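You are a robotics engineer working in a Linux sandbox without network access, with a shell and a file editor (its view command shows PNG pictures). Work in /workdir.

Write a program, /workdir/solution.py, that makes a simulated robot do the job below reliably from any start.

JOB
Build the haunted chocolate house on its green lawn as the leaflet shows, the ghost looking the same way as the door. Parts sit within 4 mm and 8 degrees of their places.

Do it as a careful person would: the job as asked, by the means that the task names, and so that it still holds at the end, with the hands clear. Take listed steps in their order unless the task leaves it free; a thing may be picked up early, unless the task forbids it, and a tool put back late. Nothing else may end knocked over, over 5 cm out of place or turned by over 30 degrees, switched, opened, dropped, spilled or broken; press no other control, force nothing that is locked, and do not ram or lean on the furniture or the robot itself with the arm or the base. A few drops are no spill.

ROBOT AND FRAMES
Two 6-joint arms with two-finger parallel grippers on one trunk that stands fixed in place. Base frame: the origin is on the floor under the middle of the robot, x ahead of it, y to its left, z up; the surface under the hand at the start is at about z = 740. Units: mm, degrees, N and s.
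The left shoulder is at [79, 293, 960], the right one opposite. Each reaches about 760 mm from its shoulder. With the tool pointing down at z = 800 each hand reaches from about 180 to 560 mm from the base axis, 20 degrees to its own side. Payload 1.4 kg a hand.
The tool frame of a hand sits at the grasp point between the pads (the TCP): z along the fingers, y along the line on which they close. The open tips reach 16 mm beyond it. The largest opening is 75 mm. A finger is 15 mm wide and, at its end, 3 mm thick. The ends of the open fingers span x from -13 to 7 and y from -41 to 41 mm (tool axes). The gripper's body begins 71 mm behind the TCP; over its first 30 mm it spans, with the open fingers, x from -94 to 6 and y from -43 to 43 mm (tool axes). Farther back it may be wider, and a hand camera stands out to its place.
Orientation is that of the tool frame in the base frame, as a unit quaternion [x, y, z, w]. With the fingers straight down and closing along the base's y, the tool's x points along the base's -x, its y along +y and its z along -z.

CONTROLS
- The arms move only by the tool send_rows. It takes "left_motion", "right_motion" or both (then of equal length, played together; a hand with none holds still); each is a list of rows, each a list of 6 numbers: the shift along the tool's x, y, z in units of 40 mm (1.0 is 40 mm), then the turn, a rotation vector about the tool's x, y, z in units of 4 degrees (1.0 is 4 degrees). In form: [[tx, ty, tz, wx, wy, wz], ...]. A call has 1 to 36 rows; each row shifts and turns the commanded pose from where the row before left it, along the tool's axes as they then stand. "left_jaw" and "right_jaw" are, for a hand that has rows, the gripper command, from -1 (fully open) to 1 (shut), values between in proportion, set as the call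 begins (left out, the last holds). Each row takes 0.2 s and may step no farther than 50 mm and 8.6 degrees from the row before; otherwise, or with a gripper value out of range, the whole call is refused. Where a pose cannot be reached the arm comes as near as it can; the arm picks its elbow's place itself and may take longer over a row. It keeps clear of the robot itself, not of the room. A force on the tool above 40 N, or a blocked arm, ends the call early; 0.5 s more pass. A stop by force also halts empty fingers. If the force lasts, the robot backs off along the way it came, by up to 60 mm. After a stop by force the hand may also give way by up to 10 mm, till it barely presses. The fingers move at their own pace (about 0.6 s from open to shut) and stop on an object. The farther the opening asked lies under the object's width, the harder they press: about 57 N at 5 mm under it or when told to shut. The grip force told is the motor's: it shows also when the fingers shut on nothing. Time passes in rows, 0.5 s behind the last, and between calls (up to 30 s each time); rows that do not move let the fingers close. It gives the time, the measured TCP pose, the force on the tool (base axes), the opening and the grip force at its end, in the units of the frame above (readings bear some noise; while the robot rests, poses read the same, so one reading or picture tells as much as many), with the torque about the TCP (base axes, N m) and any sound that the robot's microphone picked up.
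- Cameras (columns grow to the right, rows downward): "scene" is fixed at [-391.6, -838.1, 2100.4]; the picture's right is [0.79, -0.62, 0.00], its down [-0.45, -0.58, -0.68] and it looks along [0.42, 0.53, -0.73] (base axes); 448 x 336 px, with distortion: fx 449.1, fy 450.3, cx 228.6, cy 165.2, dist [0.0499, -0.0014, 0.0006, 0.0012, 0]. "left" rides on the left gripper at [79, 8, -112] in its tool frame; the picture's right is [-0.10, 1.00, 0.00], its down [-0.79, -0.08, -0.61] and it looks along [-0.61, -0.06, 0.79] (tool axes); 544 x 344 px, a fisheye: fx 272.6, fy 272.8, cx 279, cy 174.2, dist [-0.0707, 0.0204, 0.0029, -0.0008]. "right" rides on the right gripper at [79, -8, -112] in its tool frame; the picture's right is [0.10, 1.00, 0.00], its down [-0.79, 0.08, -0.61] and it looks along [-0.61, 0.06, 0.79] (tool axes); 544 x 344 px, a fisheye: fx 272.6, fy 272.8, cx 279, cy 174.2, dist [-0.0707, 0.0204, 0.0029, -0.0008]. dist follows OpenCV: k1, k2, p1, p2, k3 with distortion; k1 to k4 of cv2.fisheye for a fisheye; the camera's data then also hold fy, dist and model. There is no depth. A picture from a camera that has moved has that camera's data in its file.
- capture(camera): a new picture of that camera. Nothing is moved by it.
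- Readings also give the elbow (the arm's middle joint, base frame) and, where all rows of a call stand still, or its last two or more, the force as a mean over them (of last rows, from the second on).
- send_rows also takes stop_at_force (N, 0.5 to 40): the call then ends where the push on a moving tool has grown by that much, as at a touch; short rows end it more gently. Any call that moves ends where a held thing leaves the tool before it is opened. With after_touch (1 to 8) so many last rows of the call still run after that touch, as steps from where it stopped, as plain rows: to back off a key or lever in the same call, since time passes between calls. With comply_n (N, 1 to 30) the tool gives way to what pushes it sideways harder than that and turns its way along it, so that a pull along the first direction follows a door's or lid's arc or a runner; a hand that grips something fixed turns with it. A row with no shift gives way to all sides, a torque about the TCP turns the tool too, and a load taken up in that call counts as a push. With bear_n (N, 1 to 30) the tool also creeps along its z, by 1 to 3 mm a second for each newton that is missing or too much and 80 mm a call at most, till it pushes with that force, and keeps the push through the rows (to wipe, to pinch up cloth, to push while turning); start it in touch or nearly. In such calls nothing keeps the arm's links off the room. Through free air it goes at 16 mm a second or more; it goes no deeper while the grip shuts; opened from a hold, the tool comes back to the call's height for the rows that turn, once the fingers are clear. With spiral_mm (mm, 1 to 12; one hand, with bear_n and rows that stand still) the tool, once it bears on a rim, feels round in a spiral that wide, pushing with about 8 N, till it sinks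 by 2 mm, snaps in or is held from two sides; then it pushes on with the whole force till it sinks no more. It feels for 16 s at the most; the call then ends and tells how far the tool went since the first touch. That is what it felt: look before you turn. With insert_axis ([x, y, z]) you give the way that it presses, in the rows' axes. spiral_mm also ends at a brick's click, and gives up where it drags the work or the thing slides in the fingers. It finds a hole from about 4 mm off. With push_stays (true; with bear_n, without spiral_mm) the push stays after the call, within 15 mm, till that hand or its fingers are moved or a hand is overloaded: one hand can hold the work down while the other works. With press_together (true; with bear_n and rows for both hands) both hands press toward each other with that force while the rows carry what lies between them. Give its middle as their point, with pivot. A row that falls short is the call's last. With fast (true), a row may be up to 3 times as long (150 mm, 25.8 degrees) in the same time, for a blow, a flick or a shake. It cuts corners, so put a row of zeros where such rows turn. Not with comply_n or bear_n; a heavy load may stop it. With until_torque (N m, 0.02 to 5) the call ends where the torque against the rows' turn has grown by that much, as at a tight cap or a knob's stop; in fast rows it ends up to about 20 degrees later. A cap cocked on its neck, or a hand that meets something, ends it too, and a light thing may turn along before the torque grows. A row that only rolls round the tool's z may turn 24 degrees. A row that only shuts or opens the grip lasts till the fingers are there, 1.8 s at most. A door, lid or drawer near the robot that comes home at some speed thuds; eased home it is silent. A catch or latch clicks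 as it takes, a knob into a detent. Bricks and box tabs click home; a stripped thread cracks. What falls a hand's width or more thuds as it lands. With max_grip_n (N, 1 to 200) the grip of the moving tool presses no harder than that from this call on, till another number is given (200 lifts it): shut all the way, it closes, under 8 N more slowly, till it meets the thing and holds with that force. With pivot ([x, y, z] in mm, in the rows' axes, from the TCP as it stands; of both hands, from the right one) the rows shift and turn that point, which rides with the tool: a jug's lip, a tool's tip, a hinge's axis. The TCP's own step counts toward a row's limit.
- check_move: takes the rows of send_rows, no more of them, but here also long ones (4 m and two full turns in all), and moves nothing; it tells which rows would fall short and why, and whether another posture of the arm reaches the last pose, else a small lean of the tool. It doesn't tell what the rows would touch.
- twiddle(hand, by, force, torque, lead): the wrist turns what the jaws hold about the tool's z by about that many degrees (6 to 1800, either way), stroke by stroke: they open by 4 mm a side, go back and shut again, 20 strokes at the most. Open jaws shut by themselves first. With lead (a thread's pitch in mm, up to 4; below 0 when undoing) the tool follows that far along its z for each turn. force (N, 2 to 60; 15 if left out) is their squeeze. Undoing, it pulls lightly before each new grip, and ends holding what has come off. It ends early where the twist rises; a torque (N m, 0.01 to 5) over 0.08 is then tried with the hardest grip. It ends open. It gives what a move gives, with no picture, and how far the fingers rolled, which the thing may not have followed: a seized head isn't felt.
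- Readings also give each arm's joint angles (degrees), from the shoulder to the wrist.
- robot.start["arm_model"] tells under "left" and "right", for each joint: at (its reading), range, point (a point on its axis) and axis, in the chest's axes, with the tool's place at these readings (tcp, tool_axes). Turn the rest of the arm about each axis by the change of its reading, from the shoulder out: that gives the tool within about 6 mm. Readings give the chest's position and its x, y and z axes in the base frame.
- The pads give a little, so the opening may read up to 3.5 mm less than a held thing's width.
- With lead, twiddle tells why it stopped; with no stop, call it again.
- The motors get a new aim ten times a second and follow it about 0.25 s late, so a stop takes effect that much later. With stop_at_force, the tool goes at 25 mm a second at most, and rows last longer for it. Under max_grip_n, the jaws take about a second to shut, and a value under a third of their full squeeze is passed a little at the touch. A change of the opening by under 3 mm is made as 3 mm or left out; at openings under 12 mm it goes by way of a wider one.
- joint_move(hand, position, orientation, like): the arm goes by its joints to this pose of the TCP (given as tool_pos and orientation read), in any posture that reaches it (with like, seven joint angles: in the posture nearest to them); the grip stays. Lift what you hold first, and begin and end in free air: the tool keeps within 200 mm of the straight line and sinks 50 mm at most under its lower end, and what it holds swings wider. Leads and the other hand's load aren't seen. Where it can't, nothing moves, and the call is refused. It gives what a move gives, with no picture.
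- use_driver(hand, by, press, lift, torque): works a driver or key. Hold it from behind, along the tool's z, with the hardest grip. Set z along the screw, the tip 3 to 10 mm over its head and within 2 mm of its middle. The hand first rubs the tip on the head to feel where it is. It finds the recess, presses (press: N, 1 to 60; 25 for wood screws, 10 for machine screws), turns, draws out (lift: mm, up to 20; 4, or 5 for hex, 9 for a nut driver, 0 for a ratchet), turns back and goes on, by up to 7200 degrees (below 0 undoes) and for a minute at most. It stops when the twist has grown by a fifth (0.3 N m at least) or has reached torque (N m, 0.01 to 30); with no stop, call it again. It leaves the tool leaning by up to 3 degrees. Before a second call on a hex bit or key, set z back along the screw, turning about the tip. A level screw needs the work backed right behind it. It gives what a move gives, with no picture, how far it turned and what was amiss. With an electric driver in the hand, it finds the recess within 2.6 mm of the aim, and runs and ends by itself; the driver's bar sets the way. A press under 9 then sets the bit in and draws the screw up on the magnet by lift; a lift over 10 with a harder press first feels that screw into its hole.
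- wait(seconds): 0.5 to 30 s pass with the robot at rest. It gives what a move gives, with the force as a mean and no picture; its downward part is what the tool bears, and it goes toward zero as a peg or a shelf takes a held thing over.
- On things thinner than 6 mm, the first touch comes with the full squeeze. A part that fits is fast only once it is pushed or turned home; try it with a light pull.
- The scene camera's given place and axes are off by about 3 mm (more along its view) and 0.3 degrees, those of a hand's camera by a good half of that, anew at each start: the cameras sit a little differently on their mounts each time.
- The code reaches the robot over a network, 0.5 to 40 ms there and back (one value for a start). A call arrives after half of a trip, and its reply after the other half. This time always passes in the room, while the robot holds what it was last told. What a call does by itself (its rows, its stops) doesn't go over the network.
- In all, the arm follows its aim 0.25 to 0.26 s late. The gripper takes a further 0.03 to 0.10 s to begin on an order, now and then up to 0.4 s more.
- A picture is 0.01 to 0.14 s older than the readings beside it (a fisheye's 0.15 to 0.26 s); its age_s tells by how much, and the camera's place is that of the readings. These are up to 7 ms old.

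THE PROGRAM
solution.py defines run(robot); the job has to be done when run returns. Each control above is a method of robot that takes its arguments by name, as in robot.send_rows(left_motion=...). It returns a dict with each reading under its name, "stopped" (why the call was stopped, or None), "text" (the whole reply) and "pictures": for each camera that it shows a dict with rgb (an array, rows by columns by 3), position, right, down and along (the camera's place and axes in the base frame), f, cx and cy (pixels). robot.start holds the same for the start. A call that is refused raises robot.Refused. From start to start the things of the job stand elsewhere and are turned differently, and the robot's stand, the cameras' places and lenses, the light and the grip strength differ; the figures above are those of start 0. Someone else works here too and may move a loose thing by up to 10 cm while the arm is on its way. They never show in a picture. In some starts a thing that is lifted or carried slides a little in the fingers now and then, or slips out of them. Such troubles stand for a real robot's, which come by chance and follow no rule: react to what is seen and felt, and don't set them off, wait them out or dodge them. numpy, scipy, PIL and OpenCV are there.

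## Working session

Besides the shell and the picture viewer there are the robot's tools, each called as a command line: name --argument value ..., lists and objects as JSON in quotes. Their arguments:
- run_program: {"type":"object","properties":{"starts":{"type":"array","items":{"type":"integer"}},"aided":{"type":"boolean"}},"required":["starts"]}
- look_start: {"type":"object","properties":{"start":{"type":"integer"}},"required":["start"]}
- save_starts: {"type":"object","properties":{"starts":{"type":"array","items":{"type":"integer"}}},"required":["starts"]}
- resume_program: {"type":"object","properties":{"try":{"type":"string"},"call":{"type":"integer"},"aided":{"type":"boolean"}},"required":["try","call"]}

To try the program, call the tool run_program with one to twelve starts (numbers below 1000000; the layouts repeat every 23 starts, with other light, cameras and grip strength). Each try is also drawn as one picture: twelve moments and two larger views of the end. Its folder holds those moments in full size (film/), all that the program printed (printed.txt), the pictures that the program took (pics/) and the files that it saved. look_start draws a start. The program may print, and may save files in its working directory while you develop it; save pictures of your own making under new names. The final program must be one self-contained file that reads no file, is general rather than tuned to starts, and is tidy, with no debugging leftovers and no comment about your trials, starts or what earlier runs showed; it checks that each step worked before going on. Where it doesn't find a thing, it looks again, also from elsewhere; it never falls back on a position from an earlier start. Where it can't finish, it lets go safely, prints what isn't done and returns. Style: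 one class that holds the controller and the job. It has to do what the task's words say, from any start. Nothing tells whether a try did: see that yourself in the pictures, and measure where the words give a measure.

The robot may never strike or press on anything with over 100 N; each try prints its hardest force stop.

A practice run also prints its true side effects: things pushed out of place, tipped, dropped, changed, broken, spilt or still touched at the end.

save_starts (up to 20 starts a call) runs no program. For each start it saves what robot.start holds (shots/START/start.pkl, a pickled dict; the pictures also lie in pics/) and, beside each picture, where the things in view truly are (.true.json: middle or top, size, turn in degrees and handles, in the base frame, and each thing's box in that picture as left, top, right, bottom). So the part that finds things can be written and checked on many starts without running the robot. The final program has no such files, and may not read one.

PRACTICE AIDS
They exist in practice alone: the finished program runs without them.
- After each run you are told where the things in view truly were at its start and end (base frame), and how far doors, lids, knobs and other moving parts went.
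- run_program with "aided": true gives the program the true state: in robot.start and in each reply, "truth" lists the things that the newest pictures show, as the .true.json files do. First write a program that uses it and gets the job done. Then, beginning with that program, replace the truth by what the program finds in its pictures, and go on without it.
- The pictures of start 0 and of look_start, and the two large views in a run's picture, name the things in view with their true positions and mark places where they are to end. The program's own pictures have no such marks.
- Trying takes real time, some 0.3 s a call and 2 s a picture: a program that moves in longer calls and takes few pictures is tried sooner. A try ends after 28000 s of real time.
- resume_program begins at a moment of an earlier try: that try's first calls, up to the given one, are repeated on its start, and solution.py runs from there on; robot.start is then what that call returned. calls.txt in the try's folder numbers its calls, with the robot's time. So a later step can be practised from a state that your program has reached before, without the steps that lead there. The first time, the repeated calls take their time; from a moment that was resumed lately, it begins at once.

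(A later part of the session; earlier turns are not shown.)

View /workdir/v/m.png

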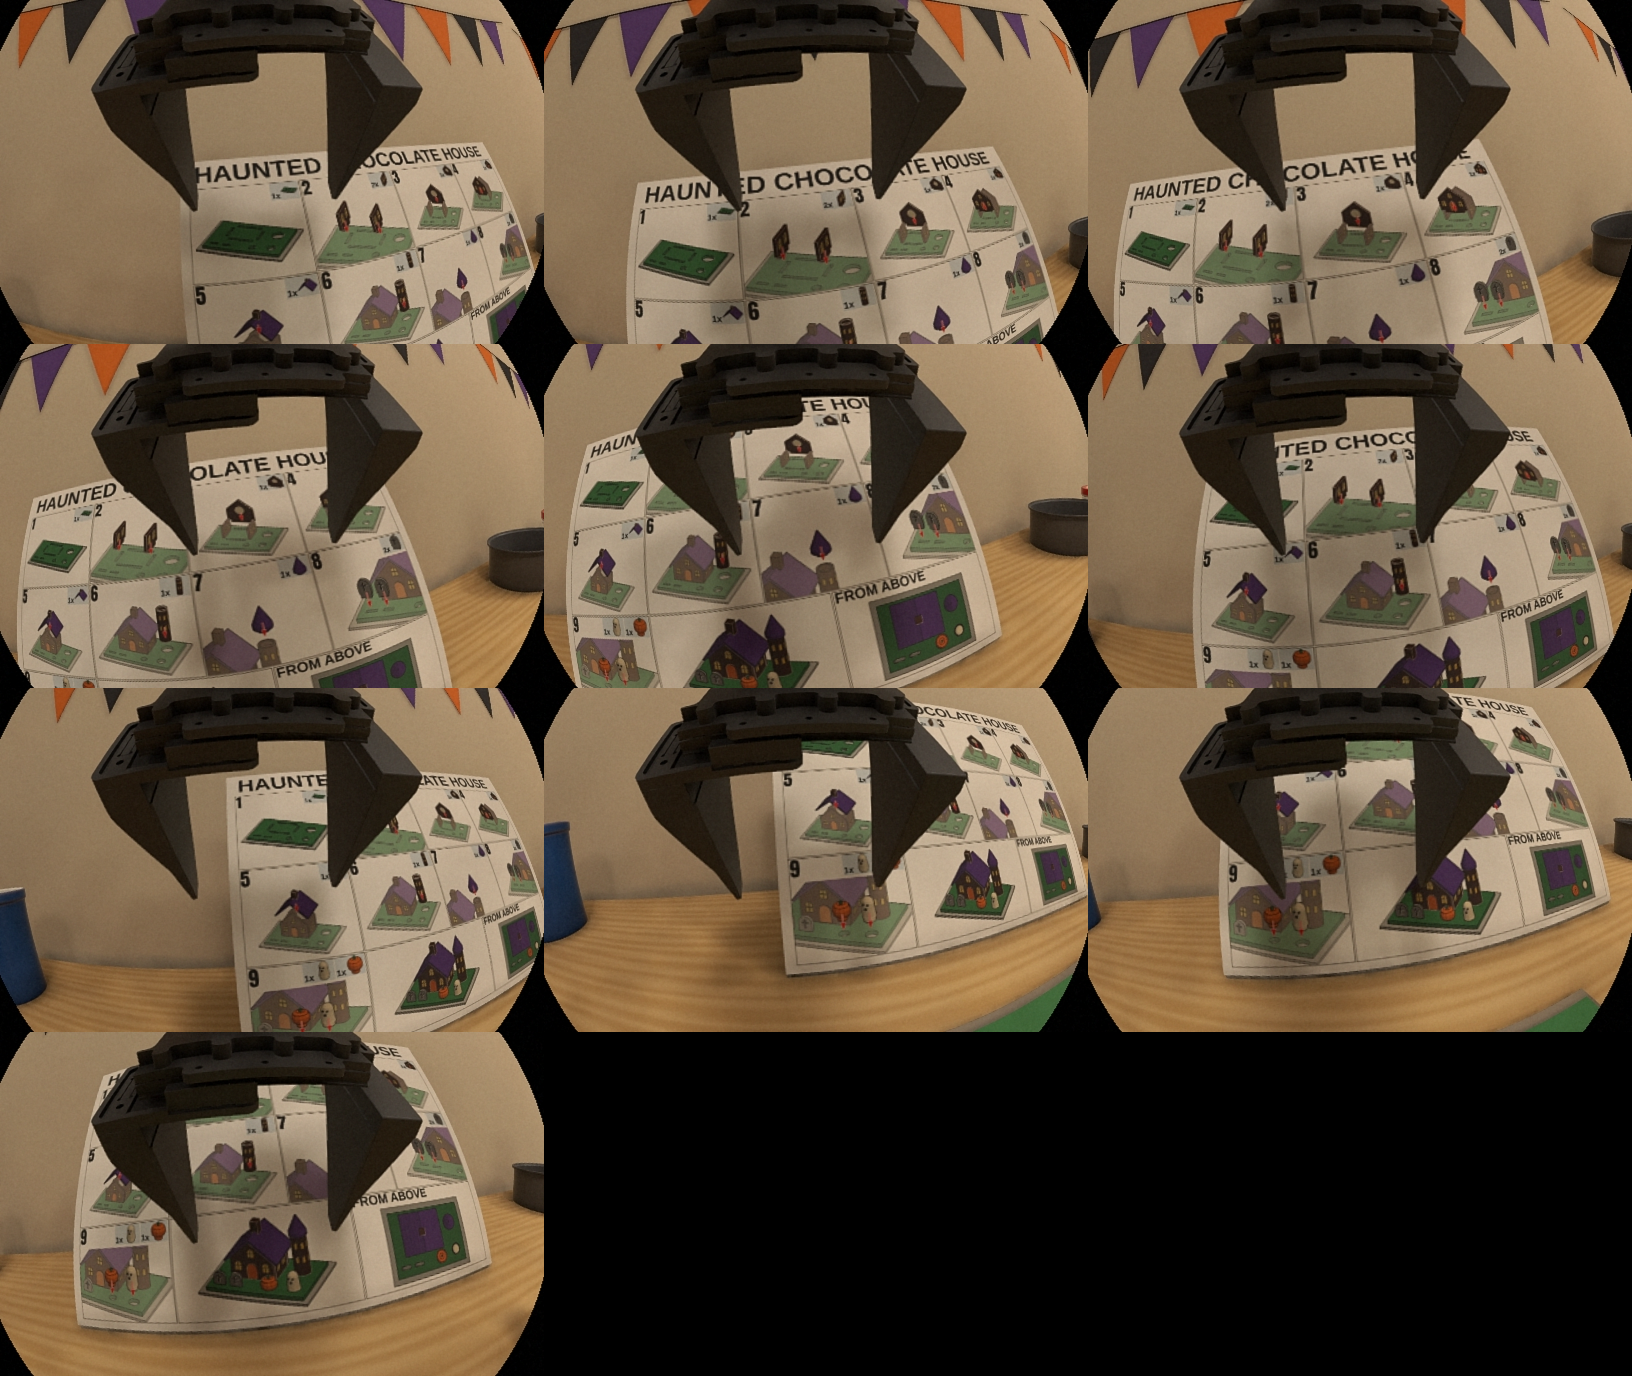

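```bash
cd /workdir; export OMP_NUM_THREADS=1 OPENBLAS_NUM_THREADS=1
python3 - <<'E'
s=open('src/p2.py').read()
s=s.replace("""    'block': [((0, -24, 26), FACES, 39, 0)],
""","""    'block': [((0, -24, 26), FACES, 39, 0)],
    'lawn': [((45.7, 32, 24), EDGES, 30.4, 0), ((-54, -39.5, 24), FACES, 32, 0)],
""").replace("ROUND = (","TRAYS = ('lawn', 'block')\nROUND = (")
s=s.replace("'tombstone': [((0, 0, 36), FACES, 8, 0), ((0, 0, 32), EDGES, 30, 1)],","""'tombstone': [((0, 0, 38), FACES, 8, 0), ((0, 0, 48), FACES, 8, 0.5), ((0, 0, 32), EDGES, 30, 0.5),
                  ((0, 0, 39), EDGES, 30, 1)],""")
open('src/p2.py','w').write(s)
s=open('src/p3.py').read()
s=s.replace("if member is not self.block]","if member.kind not in TRAYS]").replace("[6] if thing is self.block else","[6] if thing.kind in TRAYS else").replace("self.obstacles(thing), thing is self.block","self.obstacles(thing), thing.kind in TRAYS").replace("they reach into the block's slots","they may reach into a tray's holes")
open('src/p3.py','w').write(s)
s=open('src/p1.py').read()
s=s.replace("if kind not in ('lawn', 'leaflet')}","if kind != 'leaflet'}")
open('src/p1.py','w').write(s)
E
cat > src/dev.py <<'E'


# ================================================================ development add-on
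import pickle, time, traceback, os
np.set_printoptions(precision=1, suppress=True, linewidth=200)


class Proxy:
    def __init__(s, robot, n=0):
        s.r, s.start, s.Refused, s.n, s.log, s.truth = robot, robot.start, robot.Refused, n, [], None

    def __getattr__(s, name):
        def call(**k):
            reply = getattr(s.r, name)(**k)
            s.n += 1
            s.truth = reply.get('truth', s.truth)
            s.log.append((s.n, name, k, {a: b for a, b in reply.items() if a != 'pictures'}))
            return reply
        return call


def draw(view, scale=2):
    im = cv2.resize((255 * (view.rgb[:, :, ::-1] / 255.) ** .75).astype(np.uint8), None, fx=scale, fy=scale, interpolation=cv2.INTER_CUBIC)
    for line, m, q, left in getattr(view, 'fits', []):
        for u, n, mm, qq, l in zip(line.pixels, line.normals, m, q, left):
            p = ((u + (mm - l) * n + .5) * scale - .5)
            c = (0, 255, 0) if qq > .12 and abs(l) < 1 else (0, 255, 255) if qq > .12 else (0, 0, 255)
            cv2.circle(im, (int(round(p[0] * 4)), int(round(p[1] * 4))), 4, c, -1, cv2.LINE_AA, 2)
    return im


class Dev(Builder):
    def say(s, *a):
        print('[%d %.1f]' % (s.robot.n, s.reply['t']), *a, flush=True)

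    def checkpoint(s, tag):
        state = {k: v for k, v in vars(s).items() if k not in ('robot', 'reply')}
        shapes = [t.shape for t in s.things]
        for t in s.things: t.shape = None
        pickle.dump(state, open('ck%03d_%s.pkl' % (s.robot.n, tag), 'wb'))
        for t, shape in zip(s.things, shapes): t.shape = shape

    def resume(s, path):
        vars(s).update(pickle.load(open(path, 'rb')))
        for t in s.things: t.shape = MODELS[t.kind]
        s.robot.n = int(os.path.basename(path)[2:5])

    def play(s, arm, postures, gap=None, pressing=False, **options):
        try:
            lag = super().play(arm, postures, gap, pressing, **options)
        except RuntimeError:
            s.say('STOP', s.reply.get('text', '')[:400])
            raise
        h = arm.hand
        s.say('  play', h[0], len(postures), 'gap %.1f' % arm.gap, 'lag', s.read_tool(h)[:3, :3] @ lag[:3], lag[3:], 'F', s.reply[h + '_contact_force'],
              [l for l in s.reply['text'].split('\n') if 'sound' in l.lower() or 'short' in l.lower() or 'heard' in l.lower()] or '')
        return lag

    def look(s, arm):
        s.checkpoint('look')
        t = time.time()
        view = super().look(arm)
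        cv2.imwrite('ov%03d.jpg' % s.robot.n, draw(view))
        s.say('  look', arm.hand[0], ' '.join('%s%s:%.0f/%d' % ('!' * th.missed, th.kind[:4], 100 * th.support, th.shown) for th in s.things if th.shown), '%.1fs' % (time.time() - t))
        if arm.held:
            th = arm.held
            pose, rates = s.relative(arm.camera, th)
            s.say('    in hand', as_step(th.pose @ arm.grasp.pose), 'sd', np.sqrt(np.diag(rates @ s.covariance @ rates.T)))
            if getattr(s, 'aim', None):
                s.say('    to seat', as_step(between(s.place(s.aim[0]) @ s.aim[1], s.place(th))))
        return view

    def seek(s, thing, views):
        t = time.time()
        found = super().seek(thing, views)
        s.say('seek', thing.kind, '%.2f' % thing.trust, found and as_step(thing.pose), '%.1fs' % (time.time() - t))
        return found

    def take(s, plan):
        g = plan.grasp.pose
        s.aim = None
        s.say('TAKE', plan.thing.kind, plan.arm.hand, 'lean %.0f' % (np.degrees(np.arccos(-g[2, 2])) * np.sign(g[2, 0])), g[:3, 3], 'w', plan.grasp.width, 'gap', plan.start.gap, 'cost %.1f' % plan.cost)
        return super().take(plan)

    def advance(s, thing, base, spot):
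        s.checkpoint('advance')
        super().advance(thing, base, spot)
        if thing.parent is base:
            seat = min(s.seats(thing, spot), key=lambda seat: length(as_step(between(seat, thing.pose))[3:]))
            s.say('PLACED', thing.kind, as_step(between(seat, thing.pose)), s.seated(thing, base, spot))
            s.tell_truth(thing)

    def tell_truth(s, thing):
        T = s.robot.truth or []
        for lawn in [t for t in T if 'lawn' in t['name']]:
            pose = shift(*lawn['centre'][:2], TABLE) @ turn(Z, lawn['yaw'])
            for t in T:
                if thing.kind in t['name']:
                    p = apply(np.linalg.inv(pose), np.array(t['centre'], float))[0]
                    if abs(p[0]) < 150 and abs(p[1]) < 110:
                        s.say('   truth', t['name'], p, '%.1f' % ((t['yaw'] - lawn['yaw'] + 180) % 360 - 180), t['foot_top_z'])

    def insert(s, arm, base, seat):
        s.aim = base, seat
        s.checkpoint('insert')
        s.say('INSERT', arm.held.kind)
        return super().insert(arm, base, seat)

    def set_down(s, arm, base, seat):
        s.aim = base, seat
        s.checkpoint('setdown')
        s.say('SET DOWN', arm.held.kind)
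        return super().set_down(arm, base, seat)


def main(b):
    b.build()


def run(robot):
    b = Dev(Proxy(robot))
    t = time.time()
    try:
        main(b)
    except Exception:
        print(traceback.format_exc())
    print('real %.0f s, cpu %.0f s' % (time.time() - t, time.process_time()))
    pickle.dump(b.robot.log, open('calls.pkl', 'wb'))
E
cat > x1.py <<'E'
def main(b):
    b.survey()
    if b.lawn.pose[0,3] < 500:
        del b.steps[4:]
        b.survey = lambda: None
        return b.build()
    start = b.lawn.pose
    goal = shift(-70, 0) @ start
    plan = b.plan(b.lawn, start, [goal]); arm = plan.arm
    b.take(plan)
    tool = b.place(arm.tool)
    for k in range(1, 8):
        b.slide(arm, shift(-12 * k) @ tool, 0.15, pressing=True)
        b.say(b.robot.r.capture(camera='left')['truth'][0:0], [(t['centre'], t['yaw']) for t in b.robot.capture(camera='left')['truth'] if 'lawn' in t['name']], b.reply['left_wrist_torque'], b.posture(arm) - arm.joints)
    b.let_go(arm, None)
    b.park(arm)
E
./build.sh dev x1.py; python3 pt.py 19 | cut -c1-400
```

```text
Traceback (most recent call last):
  File "/workdir/pt.py", line 5, in <module>
    open('/tmp/sol_pt.py','w').write(src); exec(compile(src,'/tmp/sol_pt.py','exec'))
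                                           ~~~~^^^^^^^^^^^^^^^^^^^^^^^^^^^^^^^^^^^^^^
  File "/tmp/sol_pt.py", line 433, in <module>
    FACES, EDGES, ALL_TRAYS = ('lawn', 'block')
    ^^^^^^^^^^^^^^^^^^^^^^^
ValueError: not enough values to unpack (expected 3, got 2)
```

run_program --starts '[19,17]' --aided true

```text
start 19: the program crashed; ended at 0 s after 0 calls; force stops 0; side effects: none; picture: runs/010_start19/film.png
truly, at the start (base frame, mm): chocolate lawn middle [455.0, 56.0, 748.0], turned -84.0 degrees; moon gable middle [541.0, 289.0, 807.0], turned -89.0 degrees; door gable middle [493.0, 288.0, 807.0], turned -89.0 degrees; purple roof middle [494.0, -213.0, 786.0], turned 163.0 degrees; side wall middle [445.0, 288.0, 780.0], turned -89.0 degrees; side wall middle [397.0, 287.0, 780.0], turned -89.0 degrees; round tower middle [311.0, -317.0, 799.0], turned 119.0 degrees; purple spire middle [276.0, -82.0, 772.0], turned -31.0 degrees; tombstone middle [348.0, 315.0, 770.0], turned -89.0 degrees; tombstone middle [349.0, 259.0, 770.0], turned -89.0 degrees; chocolate ghost middle [383.0, -358.0, 769.0], turned 94.0 degrees; chocolate pumpkin middle [292.0, 45.0, 763.0], turned -41.0 degrees; slotted block middle [445.0, 288.0, 749.0], turned -89.0 degrees
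truly, at the end (base frame, mm): chocolate lawn middle [455.0, 56.0, 748.0], turned -84.0 degrees; moon gable middle [541.0, 289.0, 807.0], turned -89.0 degrees; door gable middle [493.0, 288.0, 807.0], turned -89.0 degrees; purple roof middle [494.0, -213.0, 786.0], turned 163.0 degrees; side wall middle [445.0, 288.0, 780.0], turned -89.0 degrees; side wall middle [397.0, 287.0, 780.0], turned -89.0 degrees; round tower middle [311.0, -317.0, 799.0], turned 119.0 degrees; purple spire middle [276.0, -82.0, 772.0], turned -31.0 degrees; tombstone middle [348.0, 315.0, 770.0], turned -89.0 degrees; tombstone middle [349.0, 259.0, 770.0], turned -89.0 degrees; chocolate ghost middle [383.0, -358.0, 769.0], turned 94.0 degrees; chocolate pumpkin middle [292.0, 45.0, 763.0], turned -41.0 degrees; slotted block middle [445.0, 288.0, 749.0], turned -89.0 degrees
Traceback (most recent call last):
  File "solution.py", line 433, in <module>
    FACES, EDGES, ALL_TRAYS = ('lawn', 'block')
    ^^^^^^^^^^^^^^^^^^^^^^^
ValueError: not enough values to unpack (expected 3, got 2)

start 17: the program crashed; ended at 0 s after 0 calls; force stops 0; side effects: none; picture: runs/010_start17/film.png
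truly, at the start (base frame, mm): chocolate lawn middle [563.0, 106.0, 748.0], turned 175.0 degrees; moon gable middle [585.0, 317.0, 807.0], turned -86.0 degrees; door gable middle [537.0, 313.0, 807.0], turned -86.0 degrees; purple roof middle [728.0, -306.0, 786.0], turned -101.0 degrees; side wall middle [489.0, 310.0, 780.0], turned -86.0 degrees; side wall middle [441.0, 307.0, 780.0], turned -86.0 degrees; round tower middle [476.0, -163.0, 799.0], turned -144.0 degrees; purple spire middle [352.0, 8.0, 772.0], turned 167.0 degrees; tombstone middle [391.0, 331.0, 770.0], turned -86.0 degrees; tombstone middle [395.0, 275.0, 770.0], turned -86.0 degrees; chocolate ghost middle [393.0, -191.0, 769.0], turned -54.0 degrees; chocolate pumpkin middle [407.0, -64.0, 763.0], turned -73.0 degrees; slotted block middle [489.0, 310.0, 749.0], turned -86.0 degrees
truly, at the end (base frame, mm): chocolate lawn middle [563.0, 106.0, 748.0], turned 175.0 degrees; moon gable middle [585.0, 317.0, 807.0], turned -86.0 degrees; door gable middle [537.0, 313.0, 807.0], turned -86.0 degrees; purple roof middle [728.0, -306.0, 786.0], turned -101.0 degrees; side wall middle [489.0, 310.0, 780.0], turned -86.0 degrees; side wall middle [441.0, 307.0, 780.0], turned -86.0 degrees; round tower middle [476.0, -163.0, 799.0], turned -144.0 degrees; purple spire middle [352.0, 8.0, 772.0], turned 167.0 degrees; tombstone middle [391.0, 331.0, 770.0], turned -86.0 degrees; tombstone middle [395.0, 275.0, 770.0], turned -86.0 degrees; chocolate ghost middle [393.0, -191.0, 769.0], turned -54.0 degrees; chocolate pumpkin middle [407.0, -64.0, 763.0], turned -73.0 degrees; slotted block middle [489.0, 310.0, 749.0], turned -86.0 degrees
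Traceback (most recent call last):
  File "solution.py", line 433, in <module>
    FACES, EDGES, ALL_TRAYS = ('lawn', 'block')
    ^^^^^^^^^^^^^^^^^^^^^^^
ValueError: not enough values to unpack (expected 3, got 2)
```

```bash
cd /workdir; export OMP_NUM_THREADS=1 OPENBLAS_NUM_THREADS=1
python3 - <<'E'
s=open('src/p2.py').read()
s=s.replace("ALL_TRAYS = ('lawn', 'block')\nROUND = (","ALL_ROUND = (")
open('src/p2.py','w').write(s)
s=open('src/dev.py').read()
s=s.replace("pickle.dump(state, open(","pickle.dump(state, open(")
open('src/dev.py','w').write(s)
E
sed -i "s/b.robot.r.capture(camera='left')\['truth'\]\[0:0\], //" x1.py
./build.sh dev x1.py; timeout 200 python3 pt.py 19 | cut -c1-400
```

```text
19 sim 322 s, 136 calls, 84 pics, cpu 25 side:l-8/24 c3.2 side:l-16/16 c3.7 moon:l-16/24 c3.9 door:l-8/24 c3.6 roof:r-32/24 c4.4 towe:r-16/24 c3.4 spir:r-16/24 c4.0 tomb:l-40/24 c6.6 tomb:l-24/24 c4.6 ghos:r-8/24 c3.8 pump:r+24/24 c5.7
```

run_program --starts '[19,17]' --aided true

```text
start 19: the program ran to its end; ended at 29 s after 18 calls; force stops 0; side effects: none; picture: runs/011_start19/film.png
truly, at the start (base frame, mm): chocolate lawn middle [455.0, 56.0, 748.0], turned -84.0 degrees; moon gable middle [541.0, 289.0, 807.0], turned -89.0 degrees; door gable middle [493.0, 288.0, 807.0], turned -89.0 degrees; purple roof middle [494.0, -213.0, 786.0], turned 163.0 degrees; side wall middle [445.0, 288.0, 780.0], turned -89.0 degrees; side wall middle [397.0, 287.0, 780.0], turned -89.0 degrees; round tower middle [311.0, -317.0, 799.0], turned 119.0 degrees; purple spire middle [276.0, -82.0, 772.0], turned -31.0 degrees; tombstone middle [348.0, 315.0, 770.0], turned -89.0 degrees; tombstone middle [349.0, 259.0, 770.0], turned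 -89.0 degrees; chocolate ghost middle [383.0, -358.0, 769.0], turned 94.0 degrees; chocolate pumpkin middle [292.0, 45.0, 763.0], turned -41.0 degrees; slotted block middle [445.0, 288.0, 749.0], turned -89.0 degrees
truly, at the end (base frame, mm): chocolate lawn middle [455.0, 56.0, 748.0], turned -84.0 degrees; moon gable middle [541.0, 289.0, 807.0], turned -89.0 degrees; door gable middle [493.0, 288.0, 807.0], turned -89.0 degrees; purple roof middle [494.0, -213.0, 786.0], turned 163.0 degrees; side wall middle [445.0, 288.0, 780.0], turned -89.0 degrees; side wall middle [397.0, 287.0, 780.0], turned -89.0 degrees; round tower middle [311.0, -317.0, 799.0], turned 119.0 degrees; purple spire middle [276.0, -82.0, 772.0], turned -31.0 degrees; tombstone middle [348.0, 315.0, 770.0], turned -89.0 degrees; tombstone middle [349.0, 259.0, 770.0], turned -89.0 degrees; chocolate ghost middle [383.0, -358.0, 769.0], turned 94.0 degrees; chocolate pumpkin middle [292.0, 45.0, 763.0], turned -41.0 degrees; slotted block middle [445.0, 288.0, 749.0], turned -89.0 degrees; utensil crock middle [830.0, 650.0, 820.0], turned -90.0 degrees
[1 3.2]   play l 12 gap 75.0 lag [-0.3  0.4 -1. ] [-0.2 -0.1  0.1] F [-0.9, -0.4, 0.1] 
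[2 5.6]   play r 9 gap 75.0 lag [1.2 0.7 2.3] [-0.  -0.1 -0. ] F [0.0, 0.6, 1.2] 
[3 5.6]   look r  3.0s
[4 7.9]   play r 8 gap 75.0 lag [ 0.6 -0.4 -0.9] [0.3 0.3 0.1] F [-0.3, 0.3, 0.0] 
[5 7.9]   look r  1.6s
[6 10.6]   play r 10 gap 75.0 lag [ 0.9 -1.5  0.9] [ 0.  -0.1 -0.1] F [-1.2, 0.1, 0.3] 
[7 10.6]   look r  1.7s
[8 12.9]   play r 8 gap 75.0 lag [1.  0.9 0.6] [-0.3 -0.1  0.1] F [-0.8, -0.5, -0.8] 
[9 12.9]   look r  1.3s
[10 16.8]   play r 16 gap 75.0 lag [-1.2 -0.8  1.1] [ 0.4 -0.3 -0.2] F [0.5, 0.0, 0.3] 
[11 20.3]   play l 15 gap 75.0 lag [-1.1  0.2  2. ] [ 0.1 -0.2 -0.4] F [-1.5, 0.5, 0.4] 
[12 20.3]   look l  1.6s
[13 22.6]   play l 8 gap 75.0 lag [-0.   0.6  0.4] [ 0.1  0.1 -0.3] F [0.9, -0.5, 0.1] 
[14 22.6]   look l  1.6s
[15 25.9]   play l 13 gap 75.0 lag [-0.8  0.1  0.8] [ 0.  -0.1  0.2] F [0.2, 0.0, 0.0] 
[16 25.9]   look l  1.5s
[17 28.9]   play l 11 gap 75.0 lag [0.4 0.2 0.7] [-0.   0.  -0.2] F [-0.8, -0.9, -1.1] 
[18 28.9]   look l  1.6s
[18 28.9] seek lawn 0.90 [445.2  50.8 740.   -0.   -0.  -83.5] 1.4s
[18 28.9] seek block 0.87 [431.1 283.8 740.   -0.    0.  -89.3] 1.7s
[18 28.9] seek roof 0.95 [ 480.5 -215.4  740.1    0.     0.   -16.7] 0.8s
[18 28.9] seek tower 0.78 [ 297.  -323.2  740.    -0.     0.     0. ] 0.3s
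[18 28.9] seek spire 0.93 [261.2 -86.1 739.9  -0.    0.    0. ] 0.3s
[18 28.9] seek ghost 0.79 [ 368.8 -365.6  740.    -0.    -0.    -0. ] 0.4s
[18 28.9] seek pumpkin 0.72 [277.4  41.  740.    0.   -0.   -0. ] 0.4s
[18 28.9] seek leaflet 0.82 [737.6  22.2 740.1   0.    0.  -93.4] 0.6s
Traceback (most recent call last):
  File "solution.py", line 1582, in run
    main(b)
    ~~~~^^^
  File "solution.py", line 1592, in main
    return b.build()
           ~~~~~~~^^
  File "solution.py", line 1445, in build
    self.advance(thing, base, spot)
    ~~~~~~~~~~~~^^^^^^^^^^^^^^^^^^^
  File "solution.py", line 1544, in advance
    s.checkpoint('advance')
    ~~~~~~~~~~~~^^^^^^^^^^^
  File "solution.py", line 1498, in checkpoint
    pickle.dump(state, open('ck%03d_%s.pkl' % (s.robot.n, tag), 'wb'))
    ~~~~~~~~~~~^^^^^^^^^^^^^^^^^^^^^^^^^^^^^^^^^^^^^^^^^^^^^^^^^^^^^^^
AttributeError: Can't get local object 'main.<locals>.<lambda>'

real 42 s, cpu 8 s

start 17: the program ran to its end; ended at 68 s after 50 calls; force stops 0; side effects: none; picture: runs/011_start17/film.png
truly, at the start (base frame, mm): chocolate lawn middle [563.0, 106.0, 748.0], turned 175.0 degrees; moon gable middle [585.0, 317.0, 807.0], turned -86.0 degrees; door gable middle [537.0, 313.0, 807.0], turned -86.0 degrees; purple roof middle [728.0, -306.0, 786.0], turned -101.0 degrees; side wall middle [489.0, 310.0, 780.0], turned -86.0 degrees; side wall middle [441.0, 307.0, 780.0], turned -86.0 degrees; round tower middle [476.0, -163.0, 799.0], turned -144.0 degrees; purple spire middle [352.0, 8.0, 772.0], turned 167.0 degrees; tombstone middle [391.0, 331.0, 770.0], turned -86.0 degrees; tombstone middle [395.0, 275.0, 770.0], turned -86.0 degrees; chocolate ghost middle [393.0, -191.0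, 769.0], turned -54.0 degrees; chocolate pumpkin middle [407.0, -64.0, 763.0], turned -73.0 degrees; slotted block middle [489.0, 310.0, 749.0], turned -86.0 degrees
truly, at the end (base frame, mm): chocolate lawn middle [494.0, 103.0, 748.0], turned 173.0 degrees; moon gable middle [585.0, 317.0, 807.0], turned -86.0 degrees; door gable middle [537.0, 313.0, 807.0], turned -86.0 degrees; purple roof middle [728.0, -306.0, 786.0], turned -101.0 degrees; side wall middle [489.0, 310.0, 780.0], turned -86.0 degrees; side wall middle [441.0, 307.0, 780.0], turned -86.0 degrees; round tower middle [476.0, -163.0, 799.0], turned -144.0 degrees; purple spire middle [351.0, 6.0, 772.0], turned 170.0 degrees; tombstone middle [391.0, 331.0, 770.0], turned -86.0 degrees; tombstone middle [395.0, 275.0, 770.0], turned -86.0 degrees; chocolate ghost middle [393.0, -191.0, 769.0], turned -54.0 degrees; chocolate pumpkin middle [407.0, -64.0, 763.0], turned -73.0 degrees; slotted block middle [489.0, 310.0, 749.0], turned -86.0 degrees
l lawn:87/405 leaf:72/43 roof:96/27 spir:93/44 1.3s
[23 41.0]   play l 2 gap 36.0 lag [ 0.3 -0.1  0.3] [-0.1 -0.  -0.2] F [-2.0, 1.5, 0.8] 
[24 41.0]   look l lawn:88/396 leaf:73/44 roof:96/27 spir:98/44 1.4s
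[25 42.1]   play l 2 gap 36.0 lag [0.6 0.6 0.4] [-0.2  0.1 -0.2] F [-0.2, 0.5, -0.4] 
[26 42.1]   look l lawn:90/417 leaf:74/47 roof:100/26 spir:91/45 1.3s
[27 43.2]   play l 2 gap 36.0 lag [-0.9  1.1 -0.7] [-0.1  0.  -0.1] F [1.6, -0.9, -0.1] 
[28 43.2]   look l lawn:87/396 leaf:73/44 roof:100/27 spir:89/45 1.5s
[29 44.8]   play l 4 gap 36.0 lag [-0.2  0.4  1.3] [-0.1  0.  -0.1] F [0.0, 0.8, -0.2] 
[30 44.8]   look l lawn:94/397 leaf:73/41 roof:100/25 spir:91/43 1.3s
[31 46.1]   play l 1 gap 28.2 lag [0.4 1.9 2.2] [0.1 0.5 0.3] F [-2.1, 1.7, 0.6] 
[32 47.8]   play l 6 gap 28.1 lag [ 8.9 -1.5  1.1] [-2.  -0.2  0.5] F [3.8, 0.0, 0.1] 
[33 47.8] [([563.0, 106.0, 748.0], 175.0)] [-0.13, 0.1, 0.08] [ 0.2  0.1 -0.1  2.  -0.4  0.4]
[34 49.5]   play l 6 gap 28.2 lag [12.2 -1.7  1.4] [-2.7  0.1  1. ] F [4.2, -0.1, 0.4] 
[35 49.5] [([555.0, 105.0, 748.0], 174.0)] [-0.04, -0.02, 0.08] [ 0.2  0.   0.   2.5 -0.9  0.9]
[36 51.3]   play l 6 gap 28.2 lag [13.7 -1.8  1.9] [-3.   0.1  1.2] F [4.1, -0.2, 2.2] 
[37 51.3] [([545.0, 104.0, 748.0], 174.0)] [0.03, 0.03, -0.02] [ 0.2  0.   0.1  2.7 -1.1  1.1]
[38 53.0]   play l 6 gap 28.2 lag [13.4 -1.8  1.9] [-2.9  0.1  1.3] F [3.4, -0.9, 0.5] 
[39 53.0] [([533.0, 104.0, 748.0], 173.0)] [-0.06, -0.03, -0.03] [ 0.3 -0.   0.2  2.5 -1.   1.2]
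[40 54.7]   play l 6 gap 28.2 lag [13.6 -2.   2.4] [-3.   0.   1.5] F [4.3, -0.5, 1.6] 
[41 54.7] [([521.0, 104.0, 748.0], 173.0)] [-0.01, 0.01, -0.02] [ 0.3  0.1  0.1  2.6 -1.   1.4]
[42 56.5]   play l 6 gap 28.2 lag [13.1 -2.1  2.3] [-3.   0.   1.4] F [3.6, -0.8, 0.5] 
[43 56.5] [([509.0, 103.0, 748.0], 173.0)] [0.02, 0.08, -0.02] [ 0.2  0.2 -0.1  2.7 -1.1  1.4]
[44 58.2]   play l 6 gap 28.2 lag [14.1 -2.6  2.2] [-3.1  0.   1.4] F [2.8, -0.8, 2.3] 
[45 58.2] [([498.0, 103.0, 748.0], 173.0)] [-0.05, -0.03, -0.03] [ 0.2  0.1  0.1  2.7 -1.2  1.4]
[46 59.4]   play l 1 gap 36.4 lag [10.3 -1.8  1.4] [-2.4  0.4  1. ] F [2.3, 0.0, -0.4] 
[47 62.0]   play l 10 gap 36.2 lag [-1.   0.3  0.3] [-0.2  0.5  0.1] F [0.9, -1.4, -1.2] 
[48 62.7]   play l 1 gap 36.2 lag [-0.6  0.3 -0.1] [-0.1  0.3  0.1] F [1.4, -0.2, 0.1] 
[49 62.7]   look l lawn:85/428 leaf:75/40 roof:92/60 spir:80/15 pump:74/35 1.4s
[50 67.9]   play l 22 gap 36.2 lag [ 2.2  0.2 -1.3] [0.  0.2 0.2] F [0.9, 0.4, 0.4] 
real 101 s, cpu 9 s
```

```bash
cd /workdir; export OMP_NUM_THREADS=1 OPENBLAS_NUM_THREADS=1
cat > pt6.py <<'E'
exec(open('pt.py').read().split("if __name__")[0])
r=Fake(19);b=B(r);b.T=truth(19);b.o=[]
b.reset(b.lawn,None,shift(400,100,740),0);b.leaflet.pose=shift(2000);b.block.pose=shift(2000)
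def room(obs,tool,gap):
    p=apply(tool,HAND[:,:3]+HAND[:,4:]*[0,gap/2,0]);return (distances(obs,p)-HAND[:,3]).min()
GRASPS['tombstone']=[((0,0,z),FACES,8,0) for z in (38,44,49)]+[((0,0,z),EDGES,30,0) for z in (32,39,42)]
for k,(th,base,spot) in enumerate(b.steps):
    th.parent,th.pose=base,b.seats(th,spot)[0]
    if k in (7,8):
        G=b.grasps(th);n=len(LEANS);print(k,' '*28,' '.join('%3d'%l for l in LEANS))
        for j in range(0,len(G),n):
            print('%30s'%('%s %s %d'%(G[j].pose[2,3],G[j+9].pose[:2,0].round(),G[j].width)),' '.join('%3.0f'%room(b.obstacles(th),b.place(th)@g.pose,g.width+6) for g in G[j:j+n]))
    if k in (6,9,10):
        G=b.grasps(th);n=len(LEANS);print(k,th.kind,' '*21,' '.join('%3d'%l for l in LEANS))
        for j in range(0,len(G),2*n):
            print('%30s'%('%s %s %d'%(G[j].pose[2,3],G[j+9].pose[:2,0].round(1),G[j].width)),' '.join('%3.0f'%room(b.obstacles(th),b.place(base)@shift(*spot[:3])@g.pose,g.width+6) for g in G[j:j+n]))
E
python3 pt6.py
```

```text
6 spire                       -72 -64 -56 -48 -40 -32 -24 -16  -8   0   8  16  24  32  40  48  56  64  72
             22.0 [-1.  0.] 46 -30 -11   6   6   5   6   6   6   6   6   6   6   6   6   6   6   6   6   6
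           22.0 [-0.9 -0.5] 46 -18 -19  -8  -2  -6   6   6   6   6   6   6   6   6   6   6   6   6   6   6
           22.0 [-0.5 -0.9] 46   6   6   6   6   6   6   6   6   6   6   6   6   6   6   6   6   6   6   6
             22.0 [-0. -1.] 46   6   6   6   6   6   6   6   6   6   6   6   6   6   6   6   6   6   6   6
           22.0 [ 0.5 -0.9] 46   6   6   6   6   6   6   6   6   6   6   6   6   6   6   6   6   5  -2  -2
           22.0 [ 0.9 -0.5] 46   6   6   6   6   6   6   6   6   6   6   6   6   4   2  -1  -3  -4 -12 -12
             22.0 [ 1. -0.] 46   6   6   6   6   6   6   6   6   6   6   6   6   6  -3  -8  -4 -19 -17 -17
             22.0 [0.9 0.5] 46   6   6   6   6   6   6   6   6   6   6   6   6   3  -6  -8  -9  -8 -19 -25
             22.0 [0.5 0.9] 46   6   6   6   6   6   6   6   6   6   6   6   6   6   6   6   2  -2  -2  -3
               22.0 [0. 1.] 46   6   6   6   6   6   6   6   6   6   6   6   6   6   6   6   6   6   6   6
           22.0 [-0.5  0.9] 46   6   6   6   6   6   6   6   6   6   6   6   6   6   6   6   6   6   6   6
           22.0 [-0.9  0.5] 46  -1   1   2   2  -0   6   6   6   6   6   6   6   6   6   6   6   6   6   6
7                              -72 -64 -56 -48 -40 -32 -24 -16  -8   0   8  16  24  32  40  48  56  64  72
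              38.0 [-1.  0.] 8 -29  -9   1   2   2  -0  -0  -4  -3  -4  -2  -2  -2  -2  -2  -2  -5 -10 -24
              38.0 [ 1. -0.] 8 -29 -25  -4  -2  -4  -4  -4  -2  -2  -2  -2  -0   2   2   2 -12 -23 -30 -33
              44.0 [-1.  0.] 8 -23  -3   1   2   3   0   0  -4  -2  -4  -2  -2  -2  -2  -2  -2  -5  -4 -18
              44.0 [ 1. -0.] 8 -29 -19  -2  -2  -4  -2  -4  -2  -2  -0   2   2   2   2   2 -12 -23 -30 -34
              49.0 [-1.  0.] 8 -18   2   1   2   6   2   0  -4  -1  -4  -2  -2  -2  -2  -2  -2  -2  -5 -13
              49.0 [ 1. -0.] 8 -32 -14  -2  -2  -4  -2  -4  -2  -2  -1   2   2   3   6   6 -12 -23 -30 -34
             32.0 [-0. -1.] 30 -35 -15   6   6   5  -1  -1  -2  -7  -4 -11 -11 -11 -21 -32 -30 -33 -30 -30
               32.0 [0. 1.] 30 -35 -23 -12 -14 -13 -26 -20  -7  -9  -9  -9  -4   1   1   5   5  -1 -16 -30
             39.0 [-0. -1.] 30 -28  -8  13  13   7   0  -2  -2  -7  -4 -11 -11 -11 -16 -27 -30 -33 -30 -29
               39.0 [0. 1.] 30 -28 -23 -14 -14 -17 -26 -15  -2  -9  -9  -5   1   1   1  10  12   6  -9 -23
             42.0 [-0. -1.] 30 -25  -5  15  14   7  -0  -1  -2  -7  -4 -11 -11 -11 -14 -25 -30 -33 -30 -29
               42.0 [0. 1.] 30 -31 -21 -12 -11 -19 -26 -12  -1  -9  -9  -2   1   2   4  10  15   9  -6 -20
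8                              -72 -64 -56 -48 -40 -32 -24 -16  -8   0   8  16  24  32  40  48  56  64  72
              38.0 [-1.  0.] 8 -29  -9 -14 -35 -36 -29 -20  -8  -2  -3  -4  -4  -4  -4  -4  -4  -5 -10 -24
              38.0 [ 1. -0.] 8 -29 -25  -4  -4  -2  -2  -2   2   4  -2   7   0   8  -8 -21 -32 -50 -58 -33
              44.0 [-1.  0.] 8 -23 -10 -19 -40 -36 -29 -20  -8  -0  -3  -4  -4  -4  -4  -4  -4  -5  -4 -18
              44.0 [ 1. -0.] 8 -29 -19  -4  -4  -2   0   1   2   5  -2   9   5   9  -4 -21 -32 -44 -64 -39
              49.0 [-1.  0.] 8 -18 -15 -24 -40 -36 -29 -20  -6  -2  -3  -4  -4  -4  -4  -4  -4  -4  -5 -13
              49.0 [ 1. -0.] 8 -32 -14  -4  -4  -2  -1   2   6   5  -2   9   8  12   1 -16 -32 -40 -64 -44
             32.0 [-0. -1.] 30 -35 -15   4   4   4   4   1  -2  -3  -3  -4  -2  -3  -4  -4 -16 -28 -16 -30
               32.0 [0. 1.] 30 -35 -23 -10 -15 -19  -6  -2  -2   5   6   5   4   4   4   5   5  -1 -16 -30
             39.0 [-0. -1.] 30 -28  -8   5   5   5   5   1  -2  -2  -3  -3  -2  -3  -3  -4 -11 -23 -20 -23
               39.0 [0. 1.] 30 -28 -23  -9 -15 -15  -4  -2  -1   5   6   6   6   6   6   5   5   5  -9 -23
             42.0 [-0. -1.] 30 -25  -5   6   6   6   6   2  -2  -1  -3  -3  -2  -2  -3  -4  -8 -21 -22 -20
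               42.0 [0. 1.] 30 -31 -21  -9 -15 -13  -2  -2  -0   5   6   6   6   6   6   5   5   5  -6 -20
9 ghost                       -72 -64 -56 -48 -40 -32 -24 -16  -8   0   8  16  24  32  40  48  56  64  72
             33.0 [-1.  0.] 31 -34 -30 -20 -20 -14 -14 -14 -14 -14  -3   6   5   5   5   6   6   0 -15 -29
           33.0 [-0.9 -0.5] 31 -34 -14   1  -0   1   1   6   6   6   7   6   5   5   5   6   6   0 -15 -29
           33.0 [-0.5 -0.9] 31 -34 -14   7   7   6   6 -10 -13 -12 -15 -15 -16 -16 -16 -16 -16 -16 -15 -29
             33.0 [-0. -1.] 31 -34 -14   7   7   6   6   3  -8 -12 -15 -24 -39 -37 -28 -23 -22 -19 -23 -29
           33.0 [ 0.5 -0.9] 31 -34 -14   7   7   6   6  -3 -10 -12 -14 -16 -17 -16 -16 -17 -27 -30 -33 -34
           33.0 [ 0.9 -0.5] 31 -34 -14   7   7   6   5   0  -0  -1  -2  -4  -4 -14 -28 -31 -23 -25 -26 -30
             33.0 [ 1. -0.] 31 -34 -14   7   7   6   6   6   6   6  -2  -3  -3 -16 -16 -16 -16 -16 -22 -29
             33.0 [0.9 0.5] 31 -34 -14   7   7   6   6   6   6   5   5   3   3   2   1   1   0  -5 -15 -29
             33.0 [0.5 0.9] 31 -34 -16 -16 -15 -13  -4  -3   6   6   7   6   5   5   5   6   6   0 -15 -29
               33.0 [0. 1.] 31 -34 -37 -38 -27 -23 -22 -18 -16 -19 -26 -20  -1   5   5   6   6   0 -15 -29
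           33.0 [-0.5  0.9] 31 -34 -30 -17 -16 -20 -24  -7   5  -2  -4  -2   5   5   5   6   6   0 -15 -29
           33.0 [-0.9  0.5] 31 -34 -30 -13 -14 -13 -14 -23 -27 -15  -1   6   5   5   5   6   6   0 -15 -29
10 pumpkin                       -72 -64 -56 -48 -40 -32 -24 -16  -8   0   8  16  24  32  40  48  56  64  72
             31.0 [-1.  0.] 39 -36 -31 -15  -9  -8  -3  -3  -3  -3  -3  -6  -2  -3  -1   1   0  -3 -17 -31
           31.0 [-0.9 -0.5] 39 -36 -16  -2  -2  -2  -2  -2  -3 -10 -15 -13 -16 -15 -16 -15 -15 -15 -17 -31
           31.0 [-0.5 -0.9] 39 -36 -16   5   0  -1  -2  -3  -4  -3 -12 -18 -24 -40 -39 -41 -33 -28 -25 -31
             31.0 [-0. -1.] 39 -36 -16   5   5   4  -1  -2  -4 -10 -13 -12 -11 -14 -14 -17 -29 -29 -26 -31
           31.0 [ 0.5 -0.9] 39 -36 -16   5   5   2   1   1  -3  -2  -8 -14 -24 -31 -25 -27 -31 -24 -25 -31
           31.0 [ 0.9 -0.5] 39 -36 -16  -7  -2   1  -1  -2  -3  -5 -15 -17 -18 -15 -18 -23 -31 -31 -28 -31
             31.0 [ 1. -0.] 39 -36 -16   2  -2  -2  -2  -4  -4  -4  -8  -8  -8  -7  -8  -8  -8 -13 -29 -31
             31.0 [0.9 0.5] 39 -36 -16 -12  -7  -4  -3  -3  -3  -3  -3  -4  -2   1  -1  -4  -4  -3 -17 -31
             31.0 [0.5 0.9] 39 -38 -35 -38 -24 -20 -17 -19 -34 -41 -24  -3   3   3   3   4   4  -2 -17 -31
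               31.0 [0. 1.] 39 -36 -22 -13 -11 -15 -18  -4  -2   1   5   4   3   3   3   4   4  -2 -17 -31
           31.0 [-0.5  0.9] 39 -36 -32 -30 -20 -24 -29 -29 -23 -25 -24 -13  -3   3   3   4   4  -2 -17 -31
           31.0 [-0.9  0.5] 39 -36 -32 -18 -17 -19  -8  -3  -1  -1  -5  -3  -7 -11 -10 -10 -10 -10 -17 -31
```

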